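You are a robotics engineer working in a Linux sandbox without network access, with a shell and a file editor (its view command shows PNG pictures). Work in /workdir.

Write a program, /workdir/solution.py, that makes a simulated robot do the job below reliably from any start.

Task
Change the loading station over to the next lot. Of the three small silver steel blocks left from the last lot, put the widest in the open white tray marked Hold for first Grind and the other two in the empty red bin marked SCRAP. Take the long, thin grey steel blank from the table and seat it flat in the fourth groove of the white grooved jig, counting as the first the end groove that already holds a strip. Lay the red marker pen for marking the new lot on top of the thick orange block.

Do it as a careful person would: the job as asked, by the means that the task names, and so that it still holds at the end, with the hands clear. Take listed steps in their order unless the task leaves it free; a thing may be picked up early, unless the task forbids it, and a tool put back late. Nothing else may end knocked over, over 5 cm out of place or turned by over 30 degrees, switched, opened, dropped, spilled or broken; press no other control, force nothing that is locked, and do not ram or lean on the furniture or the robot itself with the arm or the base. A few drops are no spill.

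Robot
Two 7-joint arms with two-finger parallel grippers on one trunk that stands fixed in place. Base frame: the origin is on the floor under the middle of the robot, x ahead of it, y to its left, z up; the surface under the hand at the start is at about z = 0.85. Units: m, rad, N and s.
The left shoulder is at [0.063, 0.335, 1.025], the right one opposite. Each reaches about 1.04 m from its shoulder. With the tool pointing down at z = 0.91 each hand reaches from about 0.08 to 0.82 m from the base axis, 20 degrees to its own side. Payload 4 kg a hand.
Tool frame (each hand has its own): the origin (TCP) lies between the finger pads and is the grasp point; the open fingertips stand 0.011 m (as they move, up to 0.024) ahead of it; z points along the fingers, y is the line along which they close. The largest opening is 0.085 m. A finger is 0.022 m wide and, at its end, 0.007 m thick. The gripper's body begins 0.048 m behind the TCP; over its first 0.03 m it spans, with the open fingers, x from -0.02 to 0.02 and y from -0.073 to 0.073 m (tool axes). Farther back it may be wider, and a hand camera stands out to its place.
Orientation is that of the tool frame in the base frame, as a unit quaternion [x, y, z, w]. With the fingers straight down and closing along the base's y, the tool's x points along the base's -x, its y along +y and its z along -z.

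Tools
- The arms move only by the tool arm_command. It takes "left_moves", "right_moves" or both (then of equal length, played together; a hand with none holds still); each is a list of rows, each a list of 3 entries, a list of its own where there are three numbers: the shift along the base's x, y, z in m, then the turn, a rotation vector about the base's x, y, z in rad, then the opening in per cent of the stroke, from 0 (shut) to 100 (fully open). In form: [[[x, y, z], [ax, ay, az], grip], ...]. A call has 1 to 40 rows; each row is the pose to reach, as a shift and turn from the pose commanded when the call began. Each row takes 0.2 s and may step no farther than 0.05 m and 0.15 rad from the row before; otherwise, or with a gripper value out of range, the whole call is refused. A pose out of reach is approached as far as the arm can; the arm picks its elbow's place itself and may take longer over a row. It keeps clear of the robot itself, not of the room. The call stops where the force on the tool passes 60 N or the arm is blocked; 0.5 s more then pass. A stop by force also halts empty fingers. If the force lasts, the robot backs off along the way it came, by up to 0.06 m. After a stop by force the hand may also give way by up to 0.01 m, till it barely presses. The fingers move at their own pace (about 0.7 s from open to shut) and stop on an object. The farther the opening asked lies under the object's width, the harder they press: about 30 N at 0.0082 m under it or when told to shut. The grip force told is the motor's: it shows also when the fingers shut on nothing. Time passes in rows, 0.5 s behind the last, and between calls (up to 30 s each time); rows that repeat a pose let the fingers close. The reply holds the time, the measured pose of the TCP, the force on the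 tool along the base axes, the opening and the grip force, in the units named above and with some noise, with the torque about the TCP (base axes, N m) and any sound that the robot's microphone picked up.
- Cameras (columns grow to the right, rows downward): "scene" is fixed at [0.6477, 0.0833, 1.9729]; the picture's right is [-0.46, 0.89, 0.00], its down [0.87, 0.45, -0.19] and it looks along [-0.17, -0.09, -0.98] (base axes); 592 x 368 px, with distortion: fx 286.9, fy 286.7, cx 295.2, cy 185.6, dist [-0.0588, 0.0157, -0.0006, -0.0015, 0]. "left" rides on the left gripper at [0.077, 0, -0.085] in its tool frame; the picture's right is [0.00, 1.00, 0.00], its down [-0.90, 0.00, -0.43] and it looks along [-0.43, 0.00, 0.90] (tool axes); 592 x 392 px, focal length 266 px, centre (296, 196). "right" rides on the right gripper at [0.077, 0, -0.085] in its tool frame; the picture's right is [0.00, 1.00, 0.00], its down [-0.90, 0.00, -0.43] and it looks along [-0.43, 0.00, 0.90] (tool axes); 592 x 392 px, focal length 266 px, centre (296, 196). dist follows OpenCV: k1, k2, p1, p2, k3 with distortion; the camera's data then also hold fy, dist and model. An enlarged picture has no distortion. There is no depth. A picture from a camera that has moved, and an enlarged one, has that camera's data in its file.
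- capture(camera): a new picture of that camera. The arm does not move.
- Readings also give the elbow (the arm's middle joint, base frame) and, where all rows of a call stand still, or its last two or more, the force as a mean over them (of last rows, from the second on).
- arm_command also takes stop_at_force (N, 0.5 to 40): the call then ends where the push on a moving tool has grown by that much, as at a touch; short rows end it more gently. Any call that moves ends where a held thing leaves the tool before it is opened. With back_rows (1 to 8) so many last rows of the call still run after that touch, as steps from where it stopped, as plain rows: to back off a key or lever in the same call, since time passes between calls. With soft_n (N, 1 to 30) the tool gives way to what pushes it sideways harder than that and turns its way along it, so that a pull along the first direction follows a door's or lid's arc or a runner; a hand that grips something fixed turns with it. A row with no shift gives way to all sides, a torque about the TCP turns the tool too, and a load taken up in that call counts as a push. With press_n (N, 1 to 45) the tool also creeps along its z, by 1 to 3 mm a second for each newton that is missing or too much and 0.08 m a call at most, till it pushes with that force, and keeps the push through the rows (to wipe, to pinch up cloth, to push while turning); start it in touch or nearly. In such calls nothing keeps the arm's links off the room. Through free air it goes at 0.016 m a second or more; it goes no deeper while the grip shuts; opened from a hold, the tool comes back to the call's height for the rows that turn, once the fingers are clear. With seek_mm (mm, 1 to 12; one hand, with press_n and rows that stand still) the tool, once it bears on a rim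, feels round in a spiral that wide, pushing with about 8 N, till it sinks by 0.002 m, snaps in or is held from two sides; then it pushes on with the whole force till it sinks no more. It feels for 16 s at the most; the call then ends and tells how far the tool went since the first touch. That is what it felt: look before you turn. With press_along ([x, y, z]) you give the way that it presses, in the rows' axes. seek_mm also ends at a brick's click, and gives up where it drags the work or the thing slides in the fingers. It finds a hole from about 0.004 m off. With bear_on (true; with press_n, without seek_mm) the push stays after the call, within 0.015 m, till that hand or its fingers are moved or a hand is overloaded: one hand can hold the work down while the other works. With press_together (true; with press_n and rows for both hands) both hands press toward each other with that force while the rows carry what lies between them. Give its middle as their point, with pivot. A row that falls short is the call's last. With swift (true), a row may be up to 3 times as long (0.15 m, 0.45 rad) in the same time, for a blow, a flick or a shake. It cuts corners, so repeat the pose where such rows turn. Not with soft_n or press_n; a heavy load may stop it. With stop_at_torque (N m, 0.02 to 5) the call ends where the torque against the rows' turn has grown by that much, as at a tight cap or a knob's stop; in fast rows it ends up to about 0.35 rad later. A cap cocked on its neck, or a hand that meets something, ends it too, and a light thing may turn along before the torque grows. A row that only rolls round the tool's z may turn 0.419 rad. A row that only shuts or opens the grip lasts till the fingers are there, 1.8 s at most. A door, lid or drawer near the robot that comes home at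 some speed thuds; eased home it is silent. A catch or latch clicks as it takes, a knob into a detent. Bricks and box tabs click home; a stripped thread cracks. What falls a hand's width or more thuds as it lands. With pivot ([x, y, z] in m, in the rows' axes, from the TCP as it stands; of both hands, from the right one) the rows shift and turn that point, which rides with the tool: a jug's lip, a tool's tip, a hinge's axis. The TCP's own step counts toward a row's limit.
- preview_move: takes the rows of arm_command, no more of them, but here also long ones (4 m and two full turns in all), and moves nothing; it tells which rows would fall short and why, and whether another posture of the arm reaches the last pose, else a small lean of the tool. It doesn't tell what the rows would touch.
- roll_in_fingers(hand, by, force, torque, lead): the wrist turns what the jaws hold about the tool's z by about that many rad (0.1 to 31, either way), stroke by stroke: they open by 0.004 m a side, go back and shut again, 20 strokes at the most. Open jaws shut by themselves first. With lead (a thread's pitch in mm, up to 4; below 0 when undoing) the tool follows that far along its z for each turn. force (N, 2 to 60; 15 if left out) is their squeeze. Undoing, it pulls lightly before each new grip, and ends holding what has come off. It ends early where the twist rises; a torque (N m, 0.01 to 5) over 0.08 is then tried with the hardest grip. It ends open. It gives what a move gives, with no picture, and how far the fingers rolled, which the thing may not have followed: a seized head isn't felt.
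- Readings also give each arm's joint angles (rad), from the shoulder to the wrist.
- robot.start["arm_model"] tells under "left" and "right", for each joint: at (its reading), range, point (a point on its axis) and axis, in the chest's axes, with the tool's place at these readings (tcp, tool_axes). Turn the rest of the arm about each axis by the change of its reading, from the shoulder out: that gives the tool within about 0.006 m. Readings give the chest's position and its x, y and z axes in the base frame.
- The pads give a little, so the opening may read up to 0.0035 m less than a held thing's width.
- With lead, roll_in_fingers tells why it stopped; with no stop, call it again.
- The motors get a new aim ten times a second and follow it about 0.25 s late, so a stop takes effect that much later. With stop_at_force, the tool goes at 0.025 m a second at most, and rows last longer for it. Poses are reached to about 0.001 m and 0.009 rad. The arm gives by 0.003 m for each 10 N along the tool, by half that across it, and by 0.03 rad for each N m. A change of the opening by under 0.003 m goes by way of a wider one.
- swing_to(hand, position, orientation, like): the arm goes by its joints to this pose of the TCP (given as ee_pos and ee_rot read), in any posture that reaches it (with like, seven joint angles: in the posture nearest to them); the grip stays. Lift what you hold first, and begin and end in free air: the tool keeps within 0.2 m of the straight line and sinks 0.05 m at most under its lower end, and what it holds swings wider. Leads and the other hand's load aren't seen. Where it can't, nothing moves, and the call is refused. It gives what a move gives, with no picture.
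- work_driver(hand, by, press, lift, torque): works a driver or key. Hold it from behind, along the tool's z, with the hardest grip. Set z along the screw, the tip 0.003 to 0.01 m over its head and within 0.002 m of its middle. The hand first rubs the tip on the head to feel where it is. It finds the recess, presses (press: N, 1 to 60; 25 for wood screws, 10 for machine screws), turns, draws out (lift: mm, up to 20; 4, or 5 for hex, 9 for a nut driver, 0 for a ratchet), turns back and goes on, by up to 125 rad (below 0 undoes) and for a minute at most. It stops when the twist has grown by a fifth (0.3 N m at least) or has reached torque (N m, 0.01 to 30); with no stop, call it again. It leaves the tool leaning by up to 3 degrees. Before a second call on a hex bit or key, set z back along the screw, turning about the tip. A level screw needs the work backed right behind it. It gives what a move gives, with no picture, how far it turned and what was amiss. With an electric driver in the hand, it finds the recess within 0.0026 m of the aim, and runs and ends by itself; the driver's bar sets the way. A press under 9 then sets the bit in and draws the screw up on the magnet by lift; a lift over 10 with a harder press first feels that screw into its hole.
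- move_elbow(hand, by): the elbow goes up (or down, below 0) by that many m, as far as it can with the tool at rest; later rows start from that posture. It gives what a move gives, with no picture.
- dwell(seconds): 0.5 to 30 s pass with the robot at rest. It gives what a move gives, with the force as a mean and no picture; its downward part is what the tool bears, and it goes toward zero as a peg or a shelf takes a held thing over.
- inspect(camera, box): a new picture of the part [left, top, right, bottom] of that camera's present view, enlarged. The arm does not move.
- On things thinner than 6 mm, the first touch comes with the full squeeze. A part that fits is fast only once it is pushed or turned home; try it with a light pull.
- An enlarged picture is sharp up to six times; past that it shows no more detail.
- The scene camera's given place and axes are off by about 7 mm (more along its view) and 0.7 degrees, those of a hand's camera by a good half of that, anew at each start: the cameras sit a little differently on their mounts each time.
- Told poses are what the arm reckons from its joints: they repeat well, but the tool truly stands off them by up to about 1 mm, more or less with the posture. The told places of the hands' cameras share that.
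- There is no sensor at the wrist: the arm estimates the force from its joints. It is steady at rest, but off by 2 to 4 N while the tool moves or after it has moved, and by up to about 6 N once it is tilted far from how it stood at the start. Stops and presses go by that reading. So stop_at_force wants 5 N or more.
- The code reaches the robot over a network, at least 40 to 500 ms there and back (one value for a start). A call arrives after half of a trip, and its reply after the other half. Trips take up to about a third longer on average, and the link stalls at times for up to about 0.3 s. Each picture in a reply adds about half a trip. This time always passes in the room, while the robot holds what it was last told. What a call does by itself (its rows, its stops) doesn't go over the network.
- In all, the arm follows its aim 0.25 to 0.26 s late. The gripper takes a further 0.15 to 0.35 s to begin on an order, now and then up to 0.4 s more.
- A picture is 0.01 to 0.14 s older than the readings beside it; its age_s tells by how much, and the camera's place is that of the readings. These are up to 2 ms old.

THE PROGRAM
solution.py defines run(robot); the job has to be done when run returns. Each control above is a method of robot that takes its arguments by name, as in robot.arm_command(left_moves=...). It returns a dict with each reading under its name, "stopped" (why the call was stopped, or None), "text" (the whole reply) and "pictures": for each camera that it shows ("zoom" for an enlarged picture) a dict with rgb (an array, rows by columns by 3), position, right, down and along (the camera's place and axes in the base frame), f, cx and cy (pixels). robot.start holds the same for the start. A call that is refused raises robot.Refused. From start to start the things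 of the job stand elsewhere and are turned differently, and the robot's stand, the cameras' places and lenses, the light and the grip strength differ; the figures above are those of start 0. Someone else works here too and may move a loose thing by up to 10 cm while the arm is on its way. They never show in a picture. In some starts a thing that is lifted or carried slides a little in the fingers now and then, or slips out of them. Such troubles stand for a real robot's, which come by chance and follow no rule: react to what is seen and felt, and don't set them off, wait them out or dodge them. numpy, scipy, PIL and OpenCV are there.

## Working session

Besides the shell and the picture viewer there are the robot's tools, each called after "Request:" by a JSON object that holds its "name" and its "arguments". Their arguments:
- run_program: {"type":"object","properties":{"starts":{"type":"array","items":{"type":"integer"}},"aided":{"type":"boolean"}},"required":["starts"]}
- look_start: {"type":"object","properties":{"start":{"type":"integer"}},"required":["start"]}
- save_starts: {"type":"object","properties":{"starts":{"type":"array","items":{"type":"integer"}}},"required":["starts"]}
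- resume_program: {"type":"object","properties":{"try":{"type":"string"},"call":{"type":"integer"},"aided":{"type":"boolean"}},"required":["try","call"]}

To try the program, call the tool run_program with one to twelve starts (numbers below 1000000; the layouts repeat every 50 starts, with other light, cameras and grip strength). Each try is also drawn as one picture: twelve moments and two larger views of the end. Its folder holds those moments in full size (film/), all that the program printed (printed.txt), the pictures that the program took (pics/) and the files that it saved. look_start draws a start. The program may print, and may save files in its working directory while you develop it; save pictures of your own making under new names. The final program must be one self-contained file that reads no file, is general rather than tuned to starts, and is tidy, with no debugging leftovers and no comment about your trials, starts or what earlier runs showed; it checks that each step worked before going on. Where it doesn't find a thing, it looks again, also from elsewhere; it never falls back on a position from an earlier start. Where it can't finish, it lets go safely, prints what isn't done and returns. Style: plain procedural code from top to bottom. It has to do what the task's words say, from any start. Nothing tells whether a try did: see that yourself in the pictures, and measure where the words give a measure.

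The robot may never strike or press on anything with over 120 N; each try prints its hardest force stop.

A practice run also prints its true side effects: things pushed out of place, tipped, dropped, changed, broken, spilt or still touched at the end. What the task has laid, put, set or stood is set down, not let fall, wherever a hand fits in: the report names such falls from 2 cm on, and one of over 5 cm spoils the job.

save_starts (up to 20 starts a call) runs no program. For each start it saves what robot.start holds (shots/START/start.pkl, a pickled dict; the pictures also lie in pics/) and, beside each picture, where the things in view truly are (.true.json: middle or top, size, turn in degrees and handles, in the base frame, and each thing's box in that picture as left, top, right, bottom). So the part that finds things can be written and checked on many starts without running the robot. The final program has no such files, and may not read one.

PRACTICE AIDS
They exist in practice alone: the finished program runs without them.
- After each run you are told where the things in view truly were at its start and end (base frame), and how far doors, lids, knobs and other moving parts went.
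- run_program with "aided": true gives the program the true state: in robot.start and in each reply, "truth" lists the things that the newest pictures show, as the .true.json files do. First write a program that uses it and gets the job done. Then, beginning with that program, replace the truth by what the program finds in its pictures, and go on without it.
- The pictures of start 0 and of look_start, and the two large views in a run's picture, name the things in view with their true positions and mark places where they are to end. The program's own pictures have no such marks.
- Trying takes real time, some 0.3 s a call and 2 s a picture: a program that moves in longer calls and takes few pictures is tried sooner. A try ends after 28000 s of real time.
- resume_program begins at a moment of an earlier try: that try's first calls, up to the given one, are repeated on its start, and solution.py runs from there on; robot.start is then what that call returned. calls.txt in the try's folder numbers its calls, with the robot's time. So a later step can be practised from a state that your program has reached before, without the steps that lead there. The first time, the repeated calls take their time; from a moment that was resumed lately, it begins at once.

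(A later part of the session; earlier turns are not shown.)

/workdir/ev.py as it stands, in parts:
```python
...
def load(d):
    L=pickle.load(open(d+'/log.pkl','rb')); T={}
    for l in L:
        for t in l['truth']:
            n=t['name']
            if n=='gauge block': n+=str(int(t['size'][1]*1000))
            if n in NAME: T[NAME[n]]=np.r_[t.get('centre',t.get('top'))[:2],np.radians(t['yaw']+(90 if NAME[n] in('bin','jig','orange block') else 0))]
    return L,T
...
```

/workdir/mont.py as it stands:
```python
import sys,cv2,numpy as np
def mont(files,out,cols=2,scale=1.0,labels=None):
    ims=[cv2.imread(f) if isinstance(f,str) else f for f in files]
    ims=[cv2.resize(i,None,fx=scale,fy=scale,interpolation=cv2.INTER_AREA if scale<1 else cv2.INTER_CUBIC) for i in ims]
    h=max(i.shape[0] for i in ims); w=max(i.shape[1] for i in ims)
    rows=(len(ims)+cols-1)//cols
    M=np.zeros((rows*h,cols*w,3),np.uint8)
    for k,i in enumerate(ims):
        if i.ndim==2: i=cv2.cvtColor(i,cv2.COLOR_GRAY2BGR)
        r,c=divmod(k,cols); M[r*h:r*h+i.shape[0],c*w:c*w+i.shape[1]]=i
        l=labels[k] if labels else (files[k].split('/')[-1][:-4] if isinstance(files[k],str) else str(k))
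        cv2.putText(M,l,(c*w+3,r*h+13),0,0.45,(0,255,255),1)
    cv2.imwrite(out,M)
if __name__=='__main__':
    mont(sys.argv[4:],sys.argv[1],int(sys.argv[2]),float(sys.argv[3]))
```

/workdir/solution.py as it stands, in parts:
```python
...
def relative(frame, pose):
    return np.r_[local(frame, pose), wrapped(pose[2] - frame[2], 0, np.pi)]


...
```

```bash
cd /workdir; cat show.py; ls runs | tail -30; grep -l "left the tool" runs/*/say.txt
```

```text
import sys,pickle,glob
from mont import mont
L=pickle.load(open(glob.glob('runs/'+sys.argv[1]+'*/log.pkl')[0],'rb'))
a,b=int(sys.argv[2]),int(sys.argv[3])
mont([l['pic']['rgb'][...,::-1].copy() for l in L[a:b]],'pics/a.png',3,float(sys.argv[4]) if len(sys.argv)>4 else 1,[f"{a+i} {l['name']}" for i,l in enumerate(L[a:b])])
print(len(L))
009_start3
010_start0
011_start0
012_start0
013_start0
013_start4
014_start0
014_start13
014_start16
014_start8
015_start0
015_start1
015_start3
016_start0
017_start0
018_start10
018_start11
018_start13
018_start14
018_start17
018_start2
018_start4
018_start5
018_start6
018_start7
018_start8
018_start9
019_start5
020_start2
020_start5
runs/009_start0/say.txt
runs/009_start1/say.txt
runs/009_start3/say.txt
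runs/010_start0/say.txt
runs/011_start0/say.txt
runs/012_start0/say.txt
runs/013_start0/say.txt
runs/013_start4/say.txt
runs/014_start0/say.txt
runs/014_start13/say.txt
runs/014_start8/say.txt
runs/015_start0/say.txt
runs/020_start2/say.txt
runs/020_start5/say.txt
```

```bash
cd /workdir && sed -n '72,90p;258,272p;318,332p;364,450p' runs/020_start2/say.txt | cut -c1-230 | grep -v "on orange\|on tray\|on bin\|seen \['marker"; python show.py 020_start2 39 48 0.7
```

```text
   seen ['tray'] on table 0.3s: 0.67 tray [0.841, 0.233, 1.573] err -1.0,17.0mm 0.1deg | 0.38 tray [0.806, 0.276, 0.001] err -44.3,-17.7mm -90.0deg | 0.28 tray [0.789, 0.207, 1.541] err 25.5,-35.1mm -1.7deg
#53 164.2 l move/travel/go_over 3r g0 [0.8024, 0.2389, 1.0303] F [-0.2, -0.2, -1.6] gap 0.02 30.9 j [0.1, 1.0, -0.1, 0.4, 0.1, 1.5, -0.1] 
#54 PIC 23 left look_closely:['tray']
   seen ['tray'] on table 0.4s: 0.67 tray [0.861, 0.233, 1.566] err -0.7,37.0mm -0.3deg | 0.39 tray [0.813, 0.205, 1.564] err 26.6,-10.9mm -0.4deg | 0.33 tray [0.862, 0.305, 1.583] err -72.5,38.1mm 0.7deg
#55 171.7 l move/travel/go_over 28r g0 [0.5956, 0.1745, 1.0545] F [-0.5, -0.1, -1.2] gap 0.02 30.7 j [-0.0, 0.7, -0.7, 0.9, 0.4, 1.6, 2.6] 
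#56 PIC 24 left find:['tray']
   seen ['tray'] on table 0.6s: 0.34 tray [0.608, 0.001, 3.142] err 230.9,-216.3mm -90.0deg | 0.29 tray [0.567, 0.182, 1.543] err 50.1,-256.7mm -1.6deg | 0.27 tray [0.565, 0.108, 1.538] err 123.6,-259.5mm -1.9deg
#57 176.4 l move/travel/go_over 9r g0 [0.5716, -0.0666, 1.0513] F [-1.3, -0.1, -1.5] gap 0.02 30.7 j [0.5, 0.8, -0.6, 0.7, 0.5, 1.5, 2.3] 
#58 PIC 25 left find:['tray']
   seen ['tray'] on table 0.5s: 0.44 tray [0.636, -0.269, 1.571] err 501.4,-188.3mm 0.0deg | 0.41 tray [0.562, -0.178, 1.575] err 409.7,-261.8mm 0.2deg | 0.36 tray [0.519, -0.21, 3.14] err 442.1,-305.1mm 89.9deg
#59 181.3 l move/travel/go_over 10r g0 [0.418, 0.173, 1.0538] F [-1.2, -0.2, -1.1] gap 0.0 24.6 j [-0.2, 0.3, -0.8, 1.6, 0.2, 1.3, 2.5] ['heard: thud', 'stopped in row 10 (left hand): the held thing left the tool; the comma']
   TROUBLE RuntimeError('it slipped out of the fingers')
#60 184.2 l move/travel/go_over 3r g100 [0.4184, 0.1727, 1.0536] F [-0.9, 0.3, -1.0] gap 0.0848 0.1 j [-0.2, 0.3, -0.8, 1.6, 0.2, 1.4, 2.5] 
#61 PIC 26 left find:['block 20']
   seen ['block 20'] on table 1.5s: 0.68 block 20 [0.379, 0.274, 2.004] err -0.2,-0.4mm -0.2deg | 0.35 block 10 [0.352, -0.05, 1.785] err 276.9,50.0mm 25.3deg | 0.29 block 20 [0.46, 0.153, 2.309] err 143.7,22.1mm 17.3deg
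   seen ['block 20'] on jig 2.3s: 0.13 block 10 [0.439, -0.062, 1.542] err 285.2,-38.2mm 11.4deg | 0.00 block 5 [0.505, -0.073, 3.008] err -196.3,93.0mm -80.6deg | 0.00 block 5 [0.461, -0.074, 3.146] err -182.9,50.8mm -72.7deg
#185 571.8 r move/pick_up/do_step 1r g33 [0.3511, 0.0105, 0.9038] F [-0.7, 2.0, 0.6] gap 0.0284 0.0 j [0.1, 0.5, -0.9, 1.9, 0.4, 0.6, 0.5] 
#186 576.1 r <genexpr>/lower/pick_up 17r g33 [0.3513, 0.0103, 0.8758] F [-1.0, 1.7, 1.4] gap 0.0284 0.2 j [0.1, 0.6, -0.8, 2.0, 0.4, 0.6, 0.4] ['stopped in row 17 (right hand): the force on the tool changed by as mu']
#187 577.2 r pick_up/do_step/run 1r g33 [0.3517, 0.0107, 0.8757] F [-1.6, 1.1, 2.9] gap 0.0288 1.1 j [0.1, 0.6, -0.8, 2.0, 0.4, 0.6, 0.4] 
#188 579.5 r pick_up/do_step/run 2r g8 [0.3519, 0.0112, 0.8763] F [-2.0, 0.5, 3.6] gap 0.012 17.7 j [0.1, 0.6, -0.8, 2.0, 0.4, 0.6, 0.4] 
#189 581.2 r move/pick_up/do_step 4r g8 [0.3513, 0.01, 0.9002] F [-0.5, 1.4, -3.4] gap 0.012 18.2 j [0.1, 0.6, -0.9, 1.9, 0.4, 0.6, 0.5] 
#190 585.2 r move/travel/go_over 15r g8 [0.5356, -0.1859, 1.0393] F [-1.4, 0.3, -1.2] gap 0.012 17.9 j [-0.3, 0.8, -1.3, 1.3, 0.7, 1.6, 2.3] 
#191 PIC 48 right look_closely:['jig']
   seen ['jig'] on table 0.9s: 0.97 jig [0.535, -0.185, 0.004] err -0.8,0.5mm 0.2deg | 0.71 jig [0.535, -0.257, 0.004] err -0.6,-70.5mm 0.2deg | 0.49 jig [0.534, -0.305, 3.147] err -1.8,-119.0mm 0.3deg
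#192 588.9 r move/travel/seat_blank 6r g8 [0.5686, -0.1671, 0.9567] F [-1.3, 1.5, 0.0] gap 0.012 18.3 j [-0.1, 1.1, -1.1, 0.9, 0.7, 1.8, 2.4] 
#193 PIC 49 right seat_blank:jig
   jig err -0.8,0.2mm 0.2deg
#194 594.1 r move/travel/set_down 18r g8 [0.3528, 0.0103, 0.9848] F [-0.4, 1.2, 0.4] gap 0.0056 0.0 j [-0.0, 0.4, -1.0, 1.8, 0.2, 0.9, 0.6] ['heard: thud', 'stopped in row 18 (right hand): the held thing left the tool; the comm']
   TROUBLE RuntimeError('it slipped out of the fingers')
#195 595.6 r move/back_off/back_off 3r g8 [0.352, 0.0109, 1.0057] F [-0.1, 2.0, -2.3] gap 0.0056 0.0 j [-0.0, 0.4, -1.0, 1.7, 0.2, 0.9, 0.6] 
#196 600.4 r move/travel/park 18r g8 [0.2998, -0.6003, 1.0839] F [-1.3, 2.1, -1.5] gap 0.0056 0.0 j [-1.3, 0.2, -0.6, 1.6, 0.1, 1.4, 2.3] 
#225 725.8 r move/travel/go_over 28r g100 [0.3546, 0.0152, 0.9761] F [-1.2, 0.7, 0.0] gap 0.0852 0.0 j [0.6, 0.4, -0.4, 1.6, 0.2, 1.2, -2.6] 
#226 PIC 55 right look_closely:['blank']
   seen ['blank'] on table 1.5s: 0.82 blank [0.353, 0.015, 1.571] err -215.4,178.9mm -89.0deg | 0.32 blank [0.388, 0.068, 3.037] err -180.8,232.8mm -5.0deg | 0.27 blank [0.32, -0.008, 1.108] err -247.4,155.6mm 64.5deg
#227 730.8 r move/travel/pick_up 5r g33 [0.352, 0.0184, 0.9042] F [-1.2, 1.3, 1.0] gap 0.028 0.1 j [0.8, 0.7, -0.3, 1.4, 0.4, 1.3, -2.8] 
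#228 732.1 r pick_up/do_step/run 2r g33 [0.3525, 0.0188, 0.9049] F [-1.5, 1.8, -0.5] gap 0.028 0.2 j [0.8, 0.7, -0.3, 1.4, 0.4, 1.3, -2.8] 
#229 733.2 r move/pick_up/do_step 1r g33 [0.3524, 0.0185, 0.9039] F [-1.5, 1.4, -0.4] gap 0.028 0.0 j [0.8, 0.7, -0.3, 1.4, 0.4, 1.3, -2.8] 
#230 737.5 r <genexpr>/lower/pick_up 17r g33 [0.3527, 0.0185, 0.8759] F [-0.3, 1.9, 1.5] gap 0.028 0.1 j [0.8, 0.7, -0.3, 1.5, 0.4, 1.3, -2.8] ['stopped in row 17 (right hand): the force on the tool changed by as mu']
#231 738.7 r pick_up/do_step/run 1r g33 [0.3526, 0.0188, 0.8759] F [-1.4, 0.7, 2.7] gap 0.028 0.0 j [0.8, 0.7, -0.3, 1.5, 0.4, 1.3, -2.8] 
#232 741.1 r pick_up/do_step/run 2r g8 [0.3527, 0.0191, 0.8765] F [0.0, -0.3, 3.8] gap 0.012 18.2 j [0.8, 0.7, -0.3, 1.5, 0.4, 1.3, -2.8] 
#233 742.9 r move/pick_up/do_step 4r g8 [0.3527, 0.0185, 0.899] F [-1.1, 1.5, -3.0] gap 0.012 18.5 j [0.8, 0.7, -0.3, 1.4, 0.4, 1.3, -2.8] 
#234 746.7 r move/travel/go_over 40r g8 [0.4046, -0.0389, 0.9783] F [-1.5, 1.1, -0.2] gap 0.0072 0.1 j [0.4, 0.6, -0.7, 1.4, 0.5, 1.5, -1.4] ['stopped in row 14 (right hand): the held thing left the tool; the comm']
   TROUBLE RuntimeError('it slipped out of the fingers')
#235 748.2 r move/back_off/back_off 3r g8 [0.4039, -0.038, 0.9982] F [-0.7, 1.5, -2.6] gap 0.0072 0.1 j [0.4, 0.6, -0.7, 1.4, 0.5, 1.5, -1.4] 
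#236 756.2 r move/travel/go_over 30r g100 [0.4045, -0.0446, 1.054] F [-0.6, 1.8, -0.2] gap 0.0852 0.1 j [-0.0, 0.9, -1.7, 1.4, 0.9, 1.8, 1.7] 
#237 PIC 56 right find:['blank']
#258 833.5 r move/travel/park 19r g24 [0.2999, -0.6004, 1.0839] F [-1.2, 2.3, -0.3] gap 0.0196 0.1 j [-1.8, 0.6, -1.7, 1.6, 0.6, 1.6, 1.7] 
#259 838.5 r SWING [0.2996, -0.6, 1.084] F [-1.1, 1.7, -1.6] gap 0.0196 0.0 j [-1.0, 0.1, -0.2, 1.6, 0.0, 1.4, 2.4] 
#260 843.0 l move/travel/go_over 17r g100 [0.3519, 0.0175, 1.0541] F [-0.4, -0.1, 0.1] gap 0.0852 0.1 j [0.1, 0.5, -1.1, 1.5, 0.4, 1.5, 1.9] 
#261 PIC 60 left find:['blank']
   seen ['blank'] on table 4.6s: 0.72 blank [0.354, 0.015, 1.574] err 0.3,-0.8mm 0.2deg | 0.21 blank [0.466, 0.144, 2.153] err 128.6,-113.1mm 33.3deg | 0.21 blank [0.354, 0.033, 1.571] err 17.6,-0.6mm -0.0deg
   seen ['blank'] on jig 5.1s: 0.00 blank [0.534, -0.076, 3.142] err -91.3,-181.2mm 90.0deg
#262 869.7 l move/travel/park 17r g100 [0.2998, 0.6005, 1.0843] F [-0.6, -1.0, -0.2] gap 0.0852 0.1 j [-1.3, 0.2, -0.5, 1.6, 0.1, 1.4, 2.4] 
#263 874.9 r move/travel/go_over 17r g100 [0.4163, -0.045, 1.0534] F [-1.8, -0.4, -0.1] gap 0.0852 0.0 j [0.1, 0.5, -0.9, 1.4, 0.4, 1.5, 2.1] 
#264 PIC 61 right find:['blank']
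   seen ['blank'] on table 4.5s: 0.81 blank [0.351, 0.015, 1.571] err -0.4,1.5mm 0.0deg | 0.25 blank [0.352, -0.032, 1.571] err -47.1,1.4mm 0.0deg | 0.21 blank [0.352, 0.036, 1.571] err 21.1,1.5mm -0.0deg
   seen ['blank'] on jig 5.7s: 0.48 blank [0.534, -0.08, 0.003] err -94.9,-181.0mm -89.8deg | 0.21 blank [0.52, -0.097, 0.256] err -112.0,-167.3mm -75.3deg | 0.20 blank [0.491, -0.079, 0.003] err -94.0,-137.6mm -89.8deg
#265 898.8 r move/travel/go_over 6r g100 [0.5347, -0.0808, 1.032] F [-1.9, 0.5, -1.6] gap 0.0852 0.2 j [0.1, 0.7, -0.8, 1.1, 0.5, 1.5, 2.3] 
#266 PIC 62 right look_closely:['blank']
   seen ['blank'] on jig 3.5s: 0.48 blank [0.535, -0.08, 0.003] err -95.1,-182.3mm -89.8deg | 0.04 blank [0.531, -0.063, 0.087] err -78.0,-178.3mm -85.0deg | 0.03 blank [0.54, -0.133, 0.25] err -147.7,-186.7mm -75.7deg
#267 904.8 r move/travel/go_over 5r g100 [0.5346, -0.1859, 1.0255] F [-1.1, 2.1, -0.8] gap 0.0852 0.1 j [-0.2, 0.6, -0.8, 1.3, 0.4, 1.4, 2.5] 
#268 PIC 63 right blank_is_seated:
   jig err -0.8,0.4mm 0.2deg
#269 908.7 r move/travel/pick_up 6r g33 [0.5392, -0.0794, 0.959] F [-1.6, 0.5, -0.3] gap 0.028 0.1 j [0.1, 0.9, -0.8, 0.9, 0.4, 1.7, 2.4] 
#270 910.1 r pick_up/do_step/run 2r g33 [0.5393, -0.0799, 0.9595] F [-0.9, 0.9, -0.4] gap 0.028 0.0 j [0.1, 0.9, -0.8, 0.9, 0.4, 1.7, 2.4] 
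#271 911.3 r move/pick_up/do_step 1r g33 [0.5392, -0.08, 0.9607] F [-0.4, 0.6, -0.3] gap 0.028 0.0 j [0.1, 0.9, -0.8, 0.9, 0.4, 1.7, 2.4] 
#272 915.9 r <genexpr>/lower/pick_up 18r g33 [0.5398, -0.0801, 0.9322] F [-1.0, 1.6, 1.6] gap 0.028 0.0 j [0.1, 1.0, -0.8, 0.9, 0.4, 1.7, 2.4] ['stopped in row 18 (right hand): the force on the tool changed by as mu']
#273 917.0 r pick_up/do_step/run 1r g33 [0.5398, -0.0801, 0.9321] F [-1.2, 1.4, 2.7] gap 0.028 0.1 j [0.1, 1.0, -0.8, 0.9, 0.4, 1.7, 2.4] 
#274 919.2 r pick_up/do_step/run 2r g8 [0.5399, -0.0802, 0.9326] F [2.3, 2.0, 4.3] gap 0.0068 0.0 j [0.1, 1.0, -0.8, 0.9, 0.4, 1.7, 2.4] 
   TROUBLE RuntimeError('the fingers did not close on it')
#275 920.7 r move/back_off/back_off 3r g8 [0.5389, -0.08, 0.951] F [-1.8, 1.7, -1.7] gap 0.0072 0.1 j [0.1, 0.9, -0.8, 0.9, 0.4, 1.7, 2.4] 
#276 922.7 r move/travel/go_over 5r g100 [0.5359, -0.0804, 1.0536] F [-1.9, 1.6, -1.2] gap 0.0852 0.1 j [0.1, 0.7, -0.8, 1.1, 0.5, 1.6, 2.4] 
#277 PIC 64 right find:['blank']
   seen ['blank'] on table 4.7s: 0.18 blank [0.473, 0.074, 1.495] err 59.3,-120.4mm -4.3deg | 0.15 blank [0.47, 0.04, 1.533] err 24.5,-116.7mm -2.2deg | 0.14 blank [0.612, -0.038, 0.026] err -53.1,-259.2mm -88.5deg
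   seen ['blank'] on jig 6.5s: 0.41 blank [0.443, -0.141, 1.568] err -156.2,-89.5mm -0.2deg | 0.40 blank [0.536, -0.08, 0.003] err -95.2,-182.8mm -89.8deg | 0.25 blank [0.55, -0.326, 0.003] err -341.4,-196.8mm -89.8deg
#278 956.9 r move/travel/go_over 40r g100 [0.4421, -0.1406, 1.032] F [0.0, 2.4, -0.2] gap 0.0852 0.0 j [0.6, 0.3, 0.2, 1.5, -0.1, 1.3, -2.0] 
#279 PIC 65 right look_closely:['blank']
   seen ['blank'] on jig 3.7s: 0.25 blank [0.462, -0.098, 2.868] err -113.4,-108.6mm 74.3deg | 0.16 blank [0.462, -0.083, 3.139] err -97.6,-109.5mm 89.8deg | 0.15 blank [0.458, -0.065, 2.9] err -80.4,-104.6mm 76.2deg
#280 970.2 r move/travel/go_over 40r g100 [0.5358, -0.0802, 1.0319] F [-0.8, -0.1, -0.1] gap 0.0852 0.0 j [0.1, 0.7, -0.8, 1.1, 0.5, 1.5, 2.4] 
#281 PIC 66 right look_closely:['blank']
   seen ['blank'] on jig 3.8s: 0.48 blank [0.535, -0.08, 0.003] err -95.3,-182.2mm -89.8deg | 0.11 blank [0.52, -0.139, 0.337] err -154.0,-166.6mm -70.7deg | 0.08 blank [0.548, -0.099, 2.856] err -113.9,-195.2mm 73.7deg
#282 981.3 r move/travel/go_over 28r g100 [0.5353, -0.0804, 1.0321] F [-0.8, 1.9, -0.3] gap 0.0852 0.1 j [0.4, 0.6, -0.1, 1.1, 0.0, 1.4, -0.5] 
#283 PIC 67 right look_closely:['blank']
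   seen ['blank'] on jig 3.6s: 0.51 blank [0.534, -0.079, 0.003] err -94.4,-180.9mm -89.8deg | 0.13 blank [0.519, -0.106, 0.416] err -121.3,-166.5mm -66.2deg | 0.07 blank [0.522, -0.169, 2.877] err -183.7,-168.7mm 74.8deg
#284 992.0 r move/travel/go_over 28r g100 [0.5356, -0.1859, 1.025] F [-0.2, 3.1, 0.9] gap 0.0852 0.0 j [-0.2, 0.6, -0.8, 1.3, 0.4, 1.4, 2.5] 
#285 PIC 68 right blank_is_seated:
   jig err -0.8,0.4mm 0.2deg
#286 996.3 r move/travel/pick_up 6r g33 [0.5378, -0.0788, 0.9617] F [-1.0, 1.8, 0.0] gap 0.0284 0.0 j [0.2, 0.9, -0.7, 0.9, 0.4, 1.7, 2.4] 
#287 998.4 r pick_up/do_step/run 2r g33 [0.538, -0.0794, 0.9607] F [-1.0, 2.2, 0.3] gap 0.0284 0.0 j [0.2, 0.9, -0.7, 0.9, 0.4, 1.7, 2.4] 
#288 999.5 r move/pick_up/do_step 1r g33 [0.538, -0.0794, 0.9606] F [-0.9, 2.0, 0.0] gap 0.0284 0.1 j [0.2, 0.9, -0.7, 0.9, 0.4, 1.7, 2.4] 
#289 1003.9 r <genexpr>/lower/pick_up 18r g33 [0.5375, -0.0794, 0.9319] F [-1.2, 2.4, 2.4] gap 0.0284 0.2 j [0.1, 1.0, -0.7, 0.9, 0.4, 1.6, 2.4] ['stopped in row 17 (right hand): the force on the tool changed by as mu']
#290 1005.0 r pick_up/do_step/run 1r g33 [0.5375, -0.0793, 0.9319] F [-1.3, 2.3, 3.8] gap 0.0284 0.0 j [0.1, 1.0, -0.7, 0.9, 0.4, 1.6, 2.4] 
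#291 1007.0 r pick_up/do_step/run 2r g8 [0.5383, -0.0801, 0.9326] F [-0.1, 0.5, 4.3] gap 0.0076 0.4 j [0.1, 1.0, -0.7, 0.9, 0.4, 1.6, 2.4] 
   TROUBLE RuntimeError('the fingers did not close on it')
#292 1008.5 r move/back_off/back_off 3r g8 [0.5379, -0.0791, 0.9507] F [-0.5, 1.2, -1.3] gap 0.0072 0.1 j [0.1, 0.9, -0.7, 0.9, 0.4, 1.7, 2.4] 
#293 1010.5 r move/travel/go_over 5r g100 [0.5339, -0.0797, 1.0538] F [-0.4, 1.5, -0.8] gap 0.0852 0.1 j [0.1, 0.7, -0.8, 1.1, 0.4, 1.6, 2.4] 
#294 PIC 69 right find:['blank']
   seen ['blank'] on table 4.5s: 0.20 blank [0.558, -0.039, 0.015] err -54.4,-205.5mm -89.2deg | 0.17 blank [0.471, 0.071, 1.536] err 56.5,-118.4mm -2.0deg | 0.16 blank [0.6, -0.039, 0.023] err -53.8,-246.7mm -88.7deg
   seen ['blank'] on jig 6.6s: 0.45 blank [0.536, -0.08, 0.003] err -95.1,-182.8mm -89.8deg | 0.40 blank [0.443, -0.141, 1.571] err -156.0,-89.6mm 0.0deg | 0.22 blank [0.547, -0.326, 0.006] err -341.1,-193.6mm -89.7deg
#295 1036.7 r move/travel/go_over 3r g100 [0.5364, -0.0804, 1.0319] F [-0.3, 1.0, 0.3] gap 0.0852 0.0 j [0.1, 0.7, -0.8, 1.1, 0.4, 1.5, 2.4] 
#296 PIC 70 right look_closely:['blank']
   seen ['blank'] on jig 3.4s: 0.45 blank [0.531, -0.08, 0.003] err -95.2,-178.2mm -89.8deg | 0.10 blank [0.538, -0.069, 2.982] err -83.6,-184.7mm 80.8deg | 0.09 blank [0.527, -0.096, 0.256] err -110.7,-174.2mm -75.3deg
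#297 1047.2 r move/travel/go_over 28r g100 [0.5313, -0.0801, 1.0324] F [-0.6, 1.5, -0.2] gap 0.0852 0.1 j [0.5, 0.6, -0.0, 1.1, 0.0, 1.4, -0.5] 
#298 PIC 71 right look_closely:['blank']
   seen ['blank'] on jig 3.6s: 0.49 blank [0.534, -0.08, 0.003] err -95.0,-180.7mm -89.8deg | 0.36 blank [0.445, -0.141, 1.574] err -156.3,-91.9mm 0.2deg | 0.14 blank [0.54, -0.092, 2.746] err -106.6,-186.9mm 67.3deg
#299 1057.9 r move/travel/go_over 28r g100 [0.5348, -0.1859, 1.0252] F [-1.4, 2.3, -1.3] gap 0.0852 0.1 j [-0.1, 0.6, -0.8, 1.3, 0.4, 1.4, 2.5] 
#300 PIC 72 right blank_is_seated:
   jig err -0.8,0.5mm 0.2deg
#301 1061.7 r move/travel/pick_up 6r g33 [0.5371, -0.0789, 0.9592] F [-0.4, 1.6, -0.9] gap 0.028 0.1 j [0.2, 0.9, -0.7, 0.9, 0.4, 1.7, 2.5] 
#302 1063.0 r pick_up/do_step/run 2r g33 [0.5373, -0.0795, 0.9594] F [-0.2, 1.6, -0.1] gap 0.028 0.1 j [0.2, 0.9, -0.7, 0.9, 0.4, 1.7, 2.5] 
#303 1064.2 r move/pick_up/do_step 1r g33 [0.5381, -0.0803, 0.9602] F [-0.6, 1.9, -0.4] gap 0.028 0.1 j [0.2, 0.9, -0.7, 0.9, 0.4, 1.7, 2.4] 
#304 1068.7 r <genexpr>/lower/pick_up 18r g33 [0.5379, -0.0802, 0.9321] F [-0.4, 1.5, 2.6] gap 0.028 0.1 j [0.2, 0.9, -0.7, 0.9, 0.4, 1.6, 2.4] ['stopped in row 18 (right hand): the force on the tool changed by as mu']
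#305 1069.8 r pick_up/do_step/run 1r g33 [0.5383, -0.0796, 0.932] F [-0.9, 0.8, 3.3] gap 0.028 0.5 j [0.1, 0.9, -0.7, 0.9, 0.4, 1.6, 2.4] 
#306 1071.7 r pick_up/do_step/run 2r g8 [0.5381, -0.0795, 0.9324] F [0.2, -0.1, 3.6] gap 0.0064 0.2 j [0.2, 0.9, -0.7, 0.9, 0.4, 1.6, 2.4] 
   TROUBLE RuntimeError('the fingers did not close on it')
#307 1073.2 r move/back_off/back_off 3r g8 [0.5374, -0.0795, 0.9508] F [-0.5, 0.7, -1.4] gap 0.0064 0.1 j [0.2, 0.9, -0.7, 0.9, 0.4, 1.7, 2.5] 
#308 1075.2 r move/travel/go_over 5r g100 [0.534, -0.08, 1.0549] F [-1.2, 1.5, -1.7] gap 0.0852 0.1 j [0.1, 0.7, -0.7, 1.1, 0.4, 1.6, 2.4] 
127
```

View /workdir/pics/a.png

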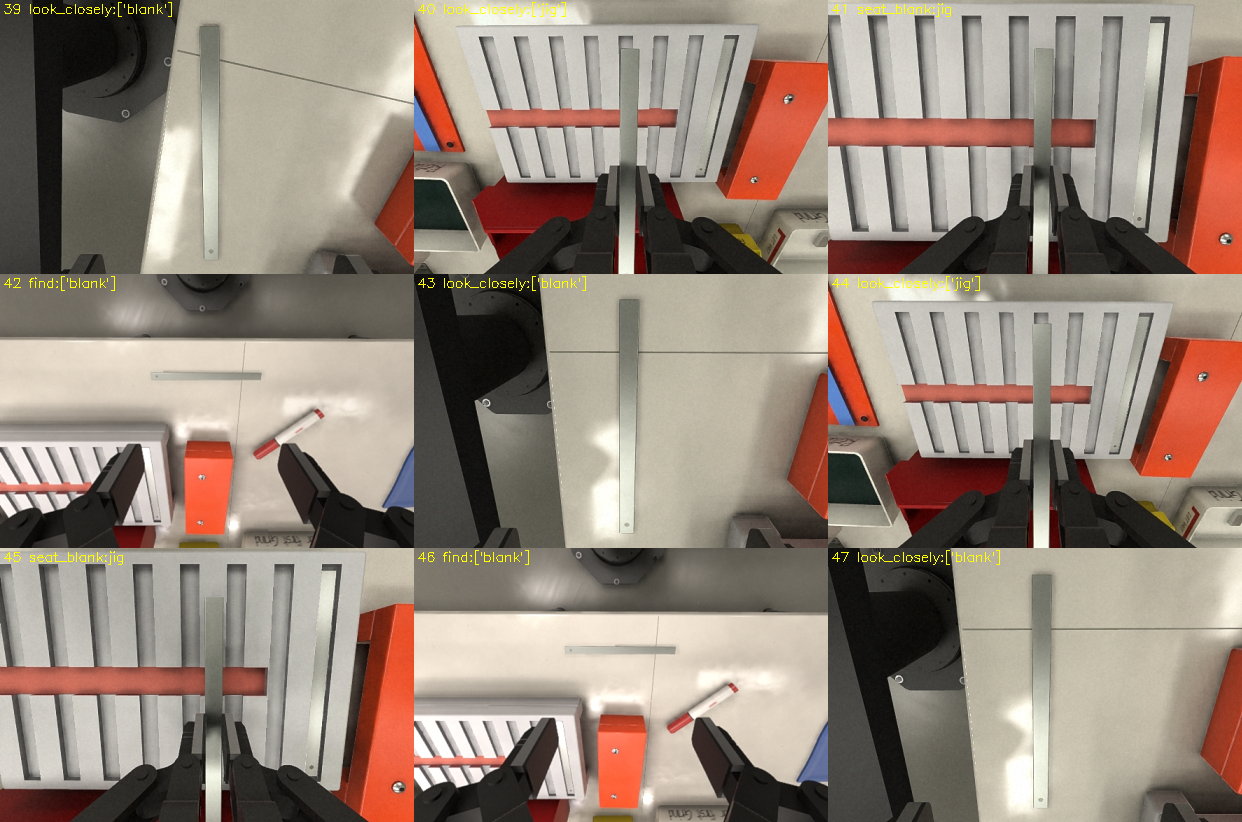

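```bash
cd /workdir && sed -n '20,72p' runs/020_start2/say.txt | grep -B2 "seen \['tray" | cut -c1-210 | grep -v '^--' | head -50; python show.py 020_start2 17 26 0.7; cat > t2.py <<'EOF'
import pickle,sys,glob
from solution import *
for d in sorted(glob.glob('runs/020*')):
    L=pickle.load(open(d+'/log.pkl','rb'))
    for i,l in enumerate(L):
        if l['hand'] and l['hand']['load'] and l['hand']['load']['name']=='blank' and 'blank' in l['shown']:
            st=l['hand']['stance']; t=l['true']['blank']
            print(d,i,l['name'],(relative(st[[0,1,3]],t)*[1000,1000,57.3]).round(2),'z',(t[3:5]-st[2]).round(4),'tilt',t[5],'plan',l['hand']['load']['pose'],st[4:].round(2))
EOF
python t2.py
```

```text
#22 80.1 l move/travel/go_over 18r g100 [0.7768, 0.2395, 1.0293] F [-0.2, 1.0, -0.5] gap 0.0852 0.0 j [0.0, 0.9, -0.3, 0.6, 0.2, 1.3, -0.2] 
#23 PIC 11 left look_closely:['tray']
   seen ['tray'] on table 0.3s: 0.92 tray [0.824, 0.233, 1.57] err -0.9,0.4mm -0.0deg | 0.46 tray [0.782, 0.276, 0.001] err -44.1,-42.3mm -89.9deg | 0.42 tray [0.883, 0.233, 1.58] err -1.2,59.4mm 0.5deg
#35 121.0 l move/travel/go_over 24r g0 [0.7856, 0.2378, 1.0293] F [0.0, 0.3, -2.1] gap 0.02 30.5 j [0.1, 0.9, -0.2, 0.6, 0.1, 1.4, -0.2] 
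#36 PIC 14 left look_closely:['tray']
   seen ['tray'] on table 0.3s: 0.68 tray [0.842, 0.233, 1.575] err -1.1,17.5mm 0.2deg | 0.38 tray [0.807, 0.276, 0.0] err -44.4,-17.5mm -90.0deg | 0.28 tray [0.808, 0.12, 1.639] err 111.7,-16.1mm 3.9deg
#37 123.6 l move/travel/go_over 3r g0 [0.8023, 0.2379, 1.03] F [-0.4, -1.0, -1.5] gap 0.02 31.2 j [0.1, 1.0, -0.1, 0.4, 0.1, 1.5, -0.1] 
#38 PIC 15 left look_closely:['tray']
   seen ['tray'] on table 0.3s: 0.67 tray [0.861, 0.233, 1.566] err -0.8,37.2mm -0.3deg | 0.43 tray [0.819, 0.276, 0.009] err -44.1,-4.5mm -89.5deg | 0.32 tray [0.862, 0.303, 1.583] err -70.5,38.1mm 0.7deg
#40 PIC 16 left find:['tray']
   seen ['marker'] on table 0.6s: 
   seen ['tray'] on table 0.6s: 0.82 tray [0.824, 0.233, 1.573] err -0.6,-0.1mm 0.1deg | 0.40 tray [0.824, 0.133, 1.574] err 98.8,0.1mm 0.2deg | 0.26 tray [0.784, 0.274, 1.554] err -42.0,-39.9mm -0.9deg
#41 138.6 l move/travel/go_over 26r g0 [0.7847, 0.2376, 1.0304] F [0.0, 0.6, -1.7] gap 0.02 30.8 j [0.1, 0.9, -0.1, 0.6, 0.1, 1.4, -0.2] 
#42 PIC 17 left look_closely:['tray']
   seen ['tray'] on table 0.3s: 0.70 tray [0.849, 0.233, 1.571] err -0.9,25.5mm -0.0deg | 0.38 tray [0.807, 0.276, 0.001] err -44.2,-17.4mm -89.9deg | 0.29 tray [0.869, 0.125, 1.613] err 106.5,44.5mm 2.4deg
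#43 141.3 l move/travel/go_over 4r g0 [0.791, 0.2407, 1.0233] F [-1.0, -0.4, -1.0] gap 0.02 30.7 j [0.1, 0.8, -0.1, 0.9, 0.1, 1.0, -0.2] 
#44 PIC 18 left look_closely:['tray']
   seen ['tray'] on table 0.4s: 0.57 tray [0.87, 0.233, 1.579] err -1.3,45.7mm 0.5deg | 0.50 tray [0.825, 0.206, 1.57] err 25.7,0.9mm -0.0deg | 0.40 tray [0.825, 0.274, 1.572] err -42.0,0.9mm 0.0deg
#45 143.9 l move/travel/go_over 3r g0 [0.8126, 0.2408, 1.0224] F [-0.8, 0.2, -1.1] gap 0.02 31.2 j [0.1, 0.8, -0.1, 0.8, 0.1, 1.1, -0.2] 
#46 PIC 19 left look_closely:['tray']
   seen ['tray'] on table 0.3s: 0.60 tray [0.851, 0.233, 1.571] err -0.8,27.4mm 0.0deg | 0.33 tray [0.825, 0.182, 1.57] err 50.2,0.7mm -0.1deg | 0.31 tray [0.962, 0.235, 1.573] err -3.1,138.3mm 0.1deg
#48 PIC 20 left find:['tray']
   seen ['marker'] on table 0.8s: 
   seen ['tray'] on table 0.5s: 0.54 tray [0.782, 0.233, 1.561] err -0.5,-41.9mm -0.5deg | 0.31 tray [0.712, 0.233, 1.562] err -1.2,-111.7mm -0.5deg | 0.28 tray [0.782, 0.132, 1.571] err 100.0,-42.2mm 0.0deg
#49 159.0 l move/travel/go_over 26r g0 [0.7431, 0.2378, 1.0301] F [-0.4, -0.6, -0.1] gap 0.02 30.9 j [0.1, 0.7, -0.1, 0.9, 0.1, 1.2, -0.2] 
#50 PIC 21 left look_closely:['tray']
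   seen ['tray'] on table 0.3s: 0.90 tray [0.824, 0.233, 1.575] err -1.1,0.4mm 0.3deg | 0.45 tray [0.879, 0.233, 1.573] err -1.1,55.3mm 0.1deg | 0.35 tray [0.828, 0.12, 1.646] err 111.8,4.4mm 4.3deg
#51 161.7 l move/travel/go_over 4r g0 [0.7848, 0.2374, 1.0294] F [-0.5, -0.1, -0.9] gap 0.02 30.9 j [0.1, 0.9, -0.1, 0.6, 0.1, 1.4, -0.2] 
#52 PIC 22 left look_closely:['tray']
   seen ['tray'] on table 0.3s: 0.67 tray [0.841, 0.233, 1.573] err -1.0,17.0mm 0.1deg | 0.38 tray [0.806, 0.276, 0.001] err -44.3,-17.7mm -90.0deg | 0.28 tray [0.789, 0.207, 1.541] err 25.5,-35.1mm -1.7deg
127
runs/020_start2 40 look_closely:['jig'] [ 3.31 -0.79 -0.89] z [-0.0286  0.0254] tilt 18.0 plan [0.003 0.    0.   ] [0. 0.]
runs/020_start2 41 seat_blank:jig [ 2.41 -0.93 -0.46] z [-0.0038 -0.0018] tilt 0.0 plan [0.003 0.    0.   ] [-0.3  0. ]
runs/020_start2 44 look_closely:['jig'] [ 3.39 -0.43 -0.46] z [-0.0274  0.0246] tilt 17.0 plan [0.003 0.    0.   ] [-0. -0.]
runs/020_start2 45 seat_blank:jig [ 3.76 -0.9  -0.35] z [-0.0033 -0.0013] tilt 0.0 plan [0.003 0.    0.   ] [-0.3 -0. ]
runs/020_start2 48 look_closely:['jig'] [ 4.3  -0.2  -1.11] z [-0.0283  0.0257] tilt 17.0 plan [0.003 0.    0.   ] [0. 0.]
runs/020_start2 49 seat_blank:jig [ 3.51 -0.8  -1.23] z [-0.0038 -0.0008] tilt 0.0 plan [0.003 0.    0.   ] [-0.3 -0. ]
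runs/020_start2 52 look_closely:['jig'] [ 3.85 -0.56 -1.11] z [-0.0289  0.0251] tilt 162.0 plan [0.003 0.    0.   ] [0.01 0.  ]
runs/020_start2 53 seat_blank:jig [ 3.17 -1.01 -1.  ] z [-0.0048 -0.0008] tilt 179.0 plan [0.003 0.    0.   ] [-0.3 -0. ]
runs/020_start2 58 look_closely:['jig'] [ 4.25 -0.73 -0.77] z [-0.0282  0.0248] tilt 163.0 plan [0.003 0.    0.   ] [0.   0.01]
runs/020_start2 59 seat_blank:jig [ 3.16 -0.95 -0.7 ] z [-0.0043 -0.0023] tilt 180.0 plan [0.003 0.    0.   ] [-0.3 -0. ]
```

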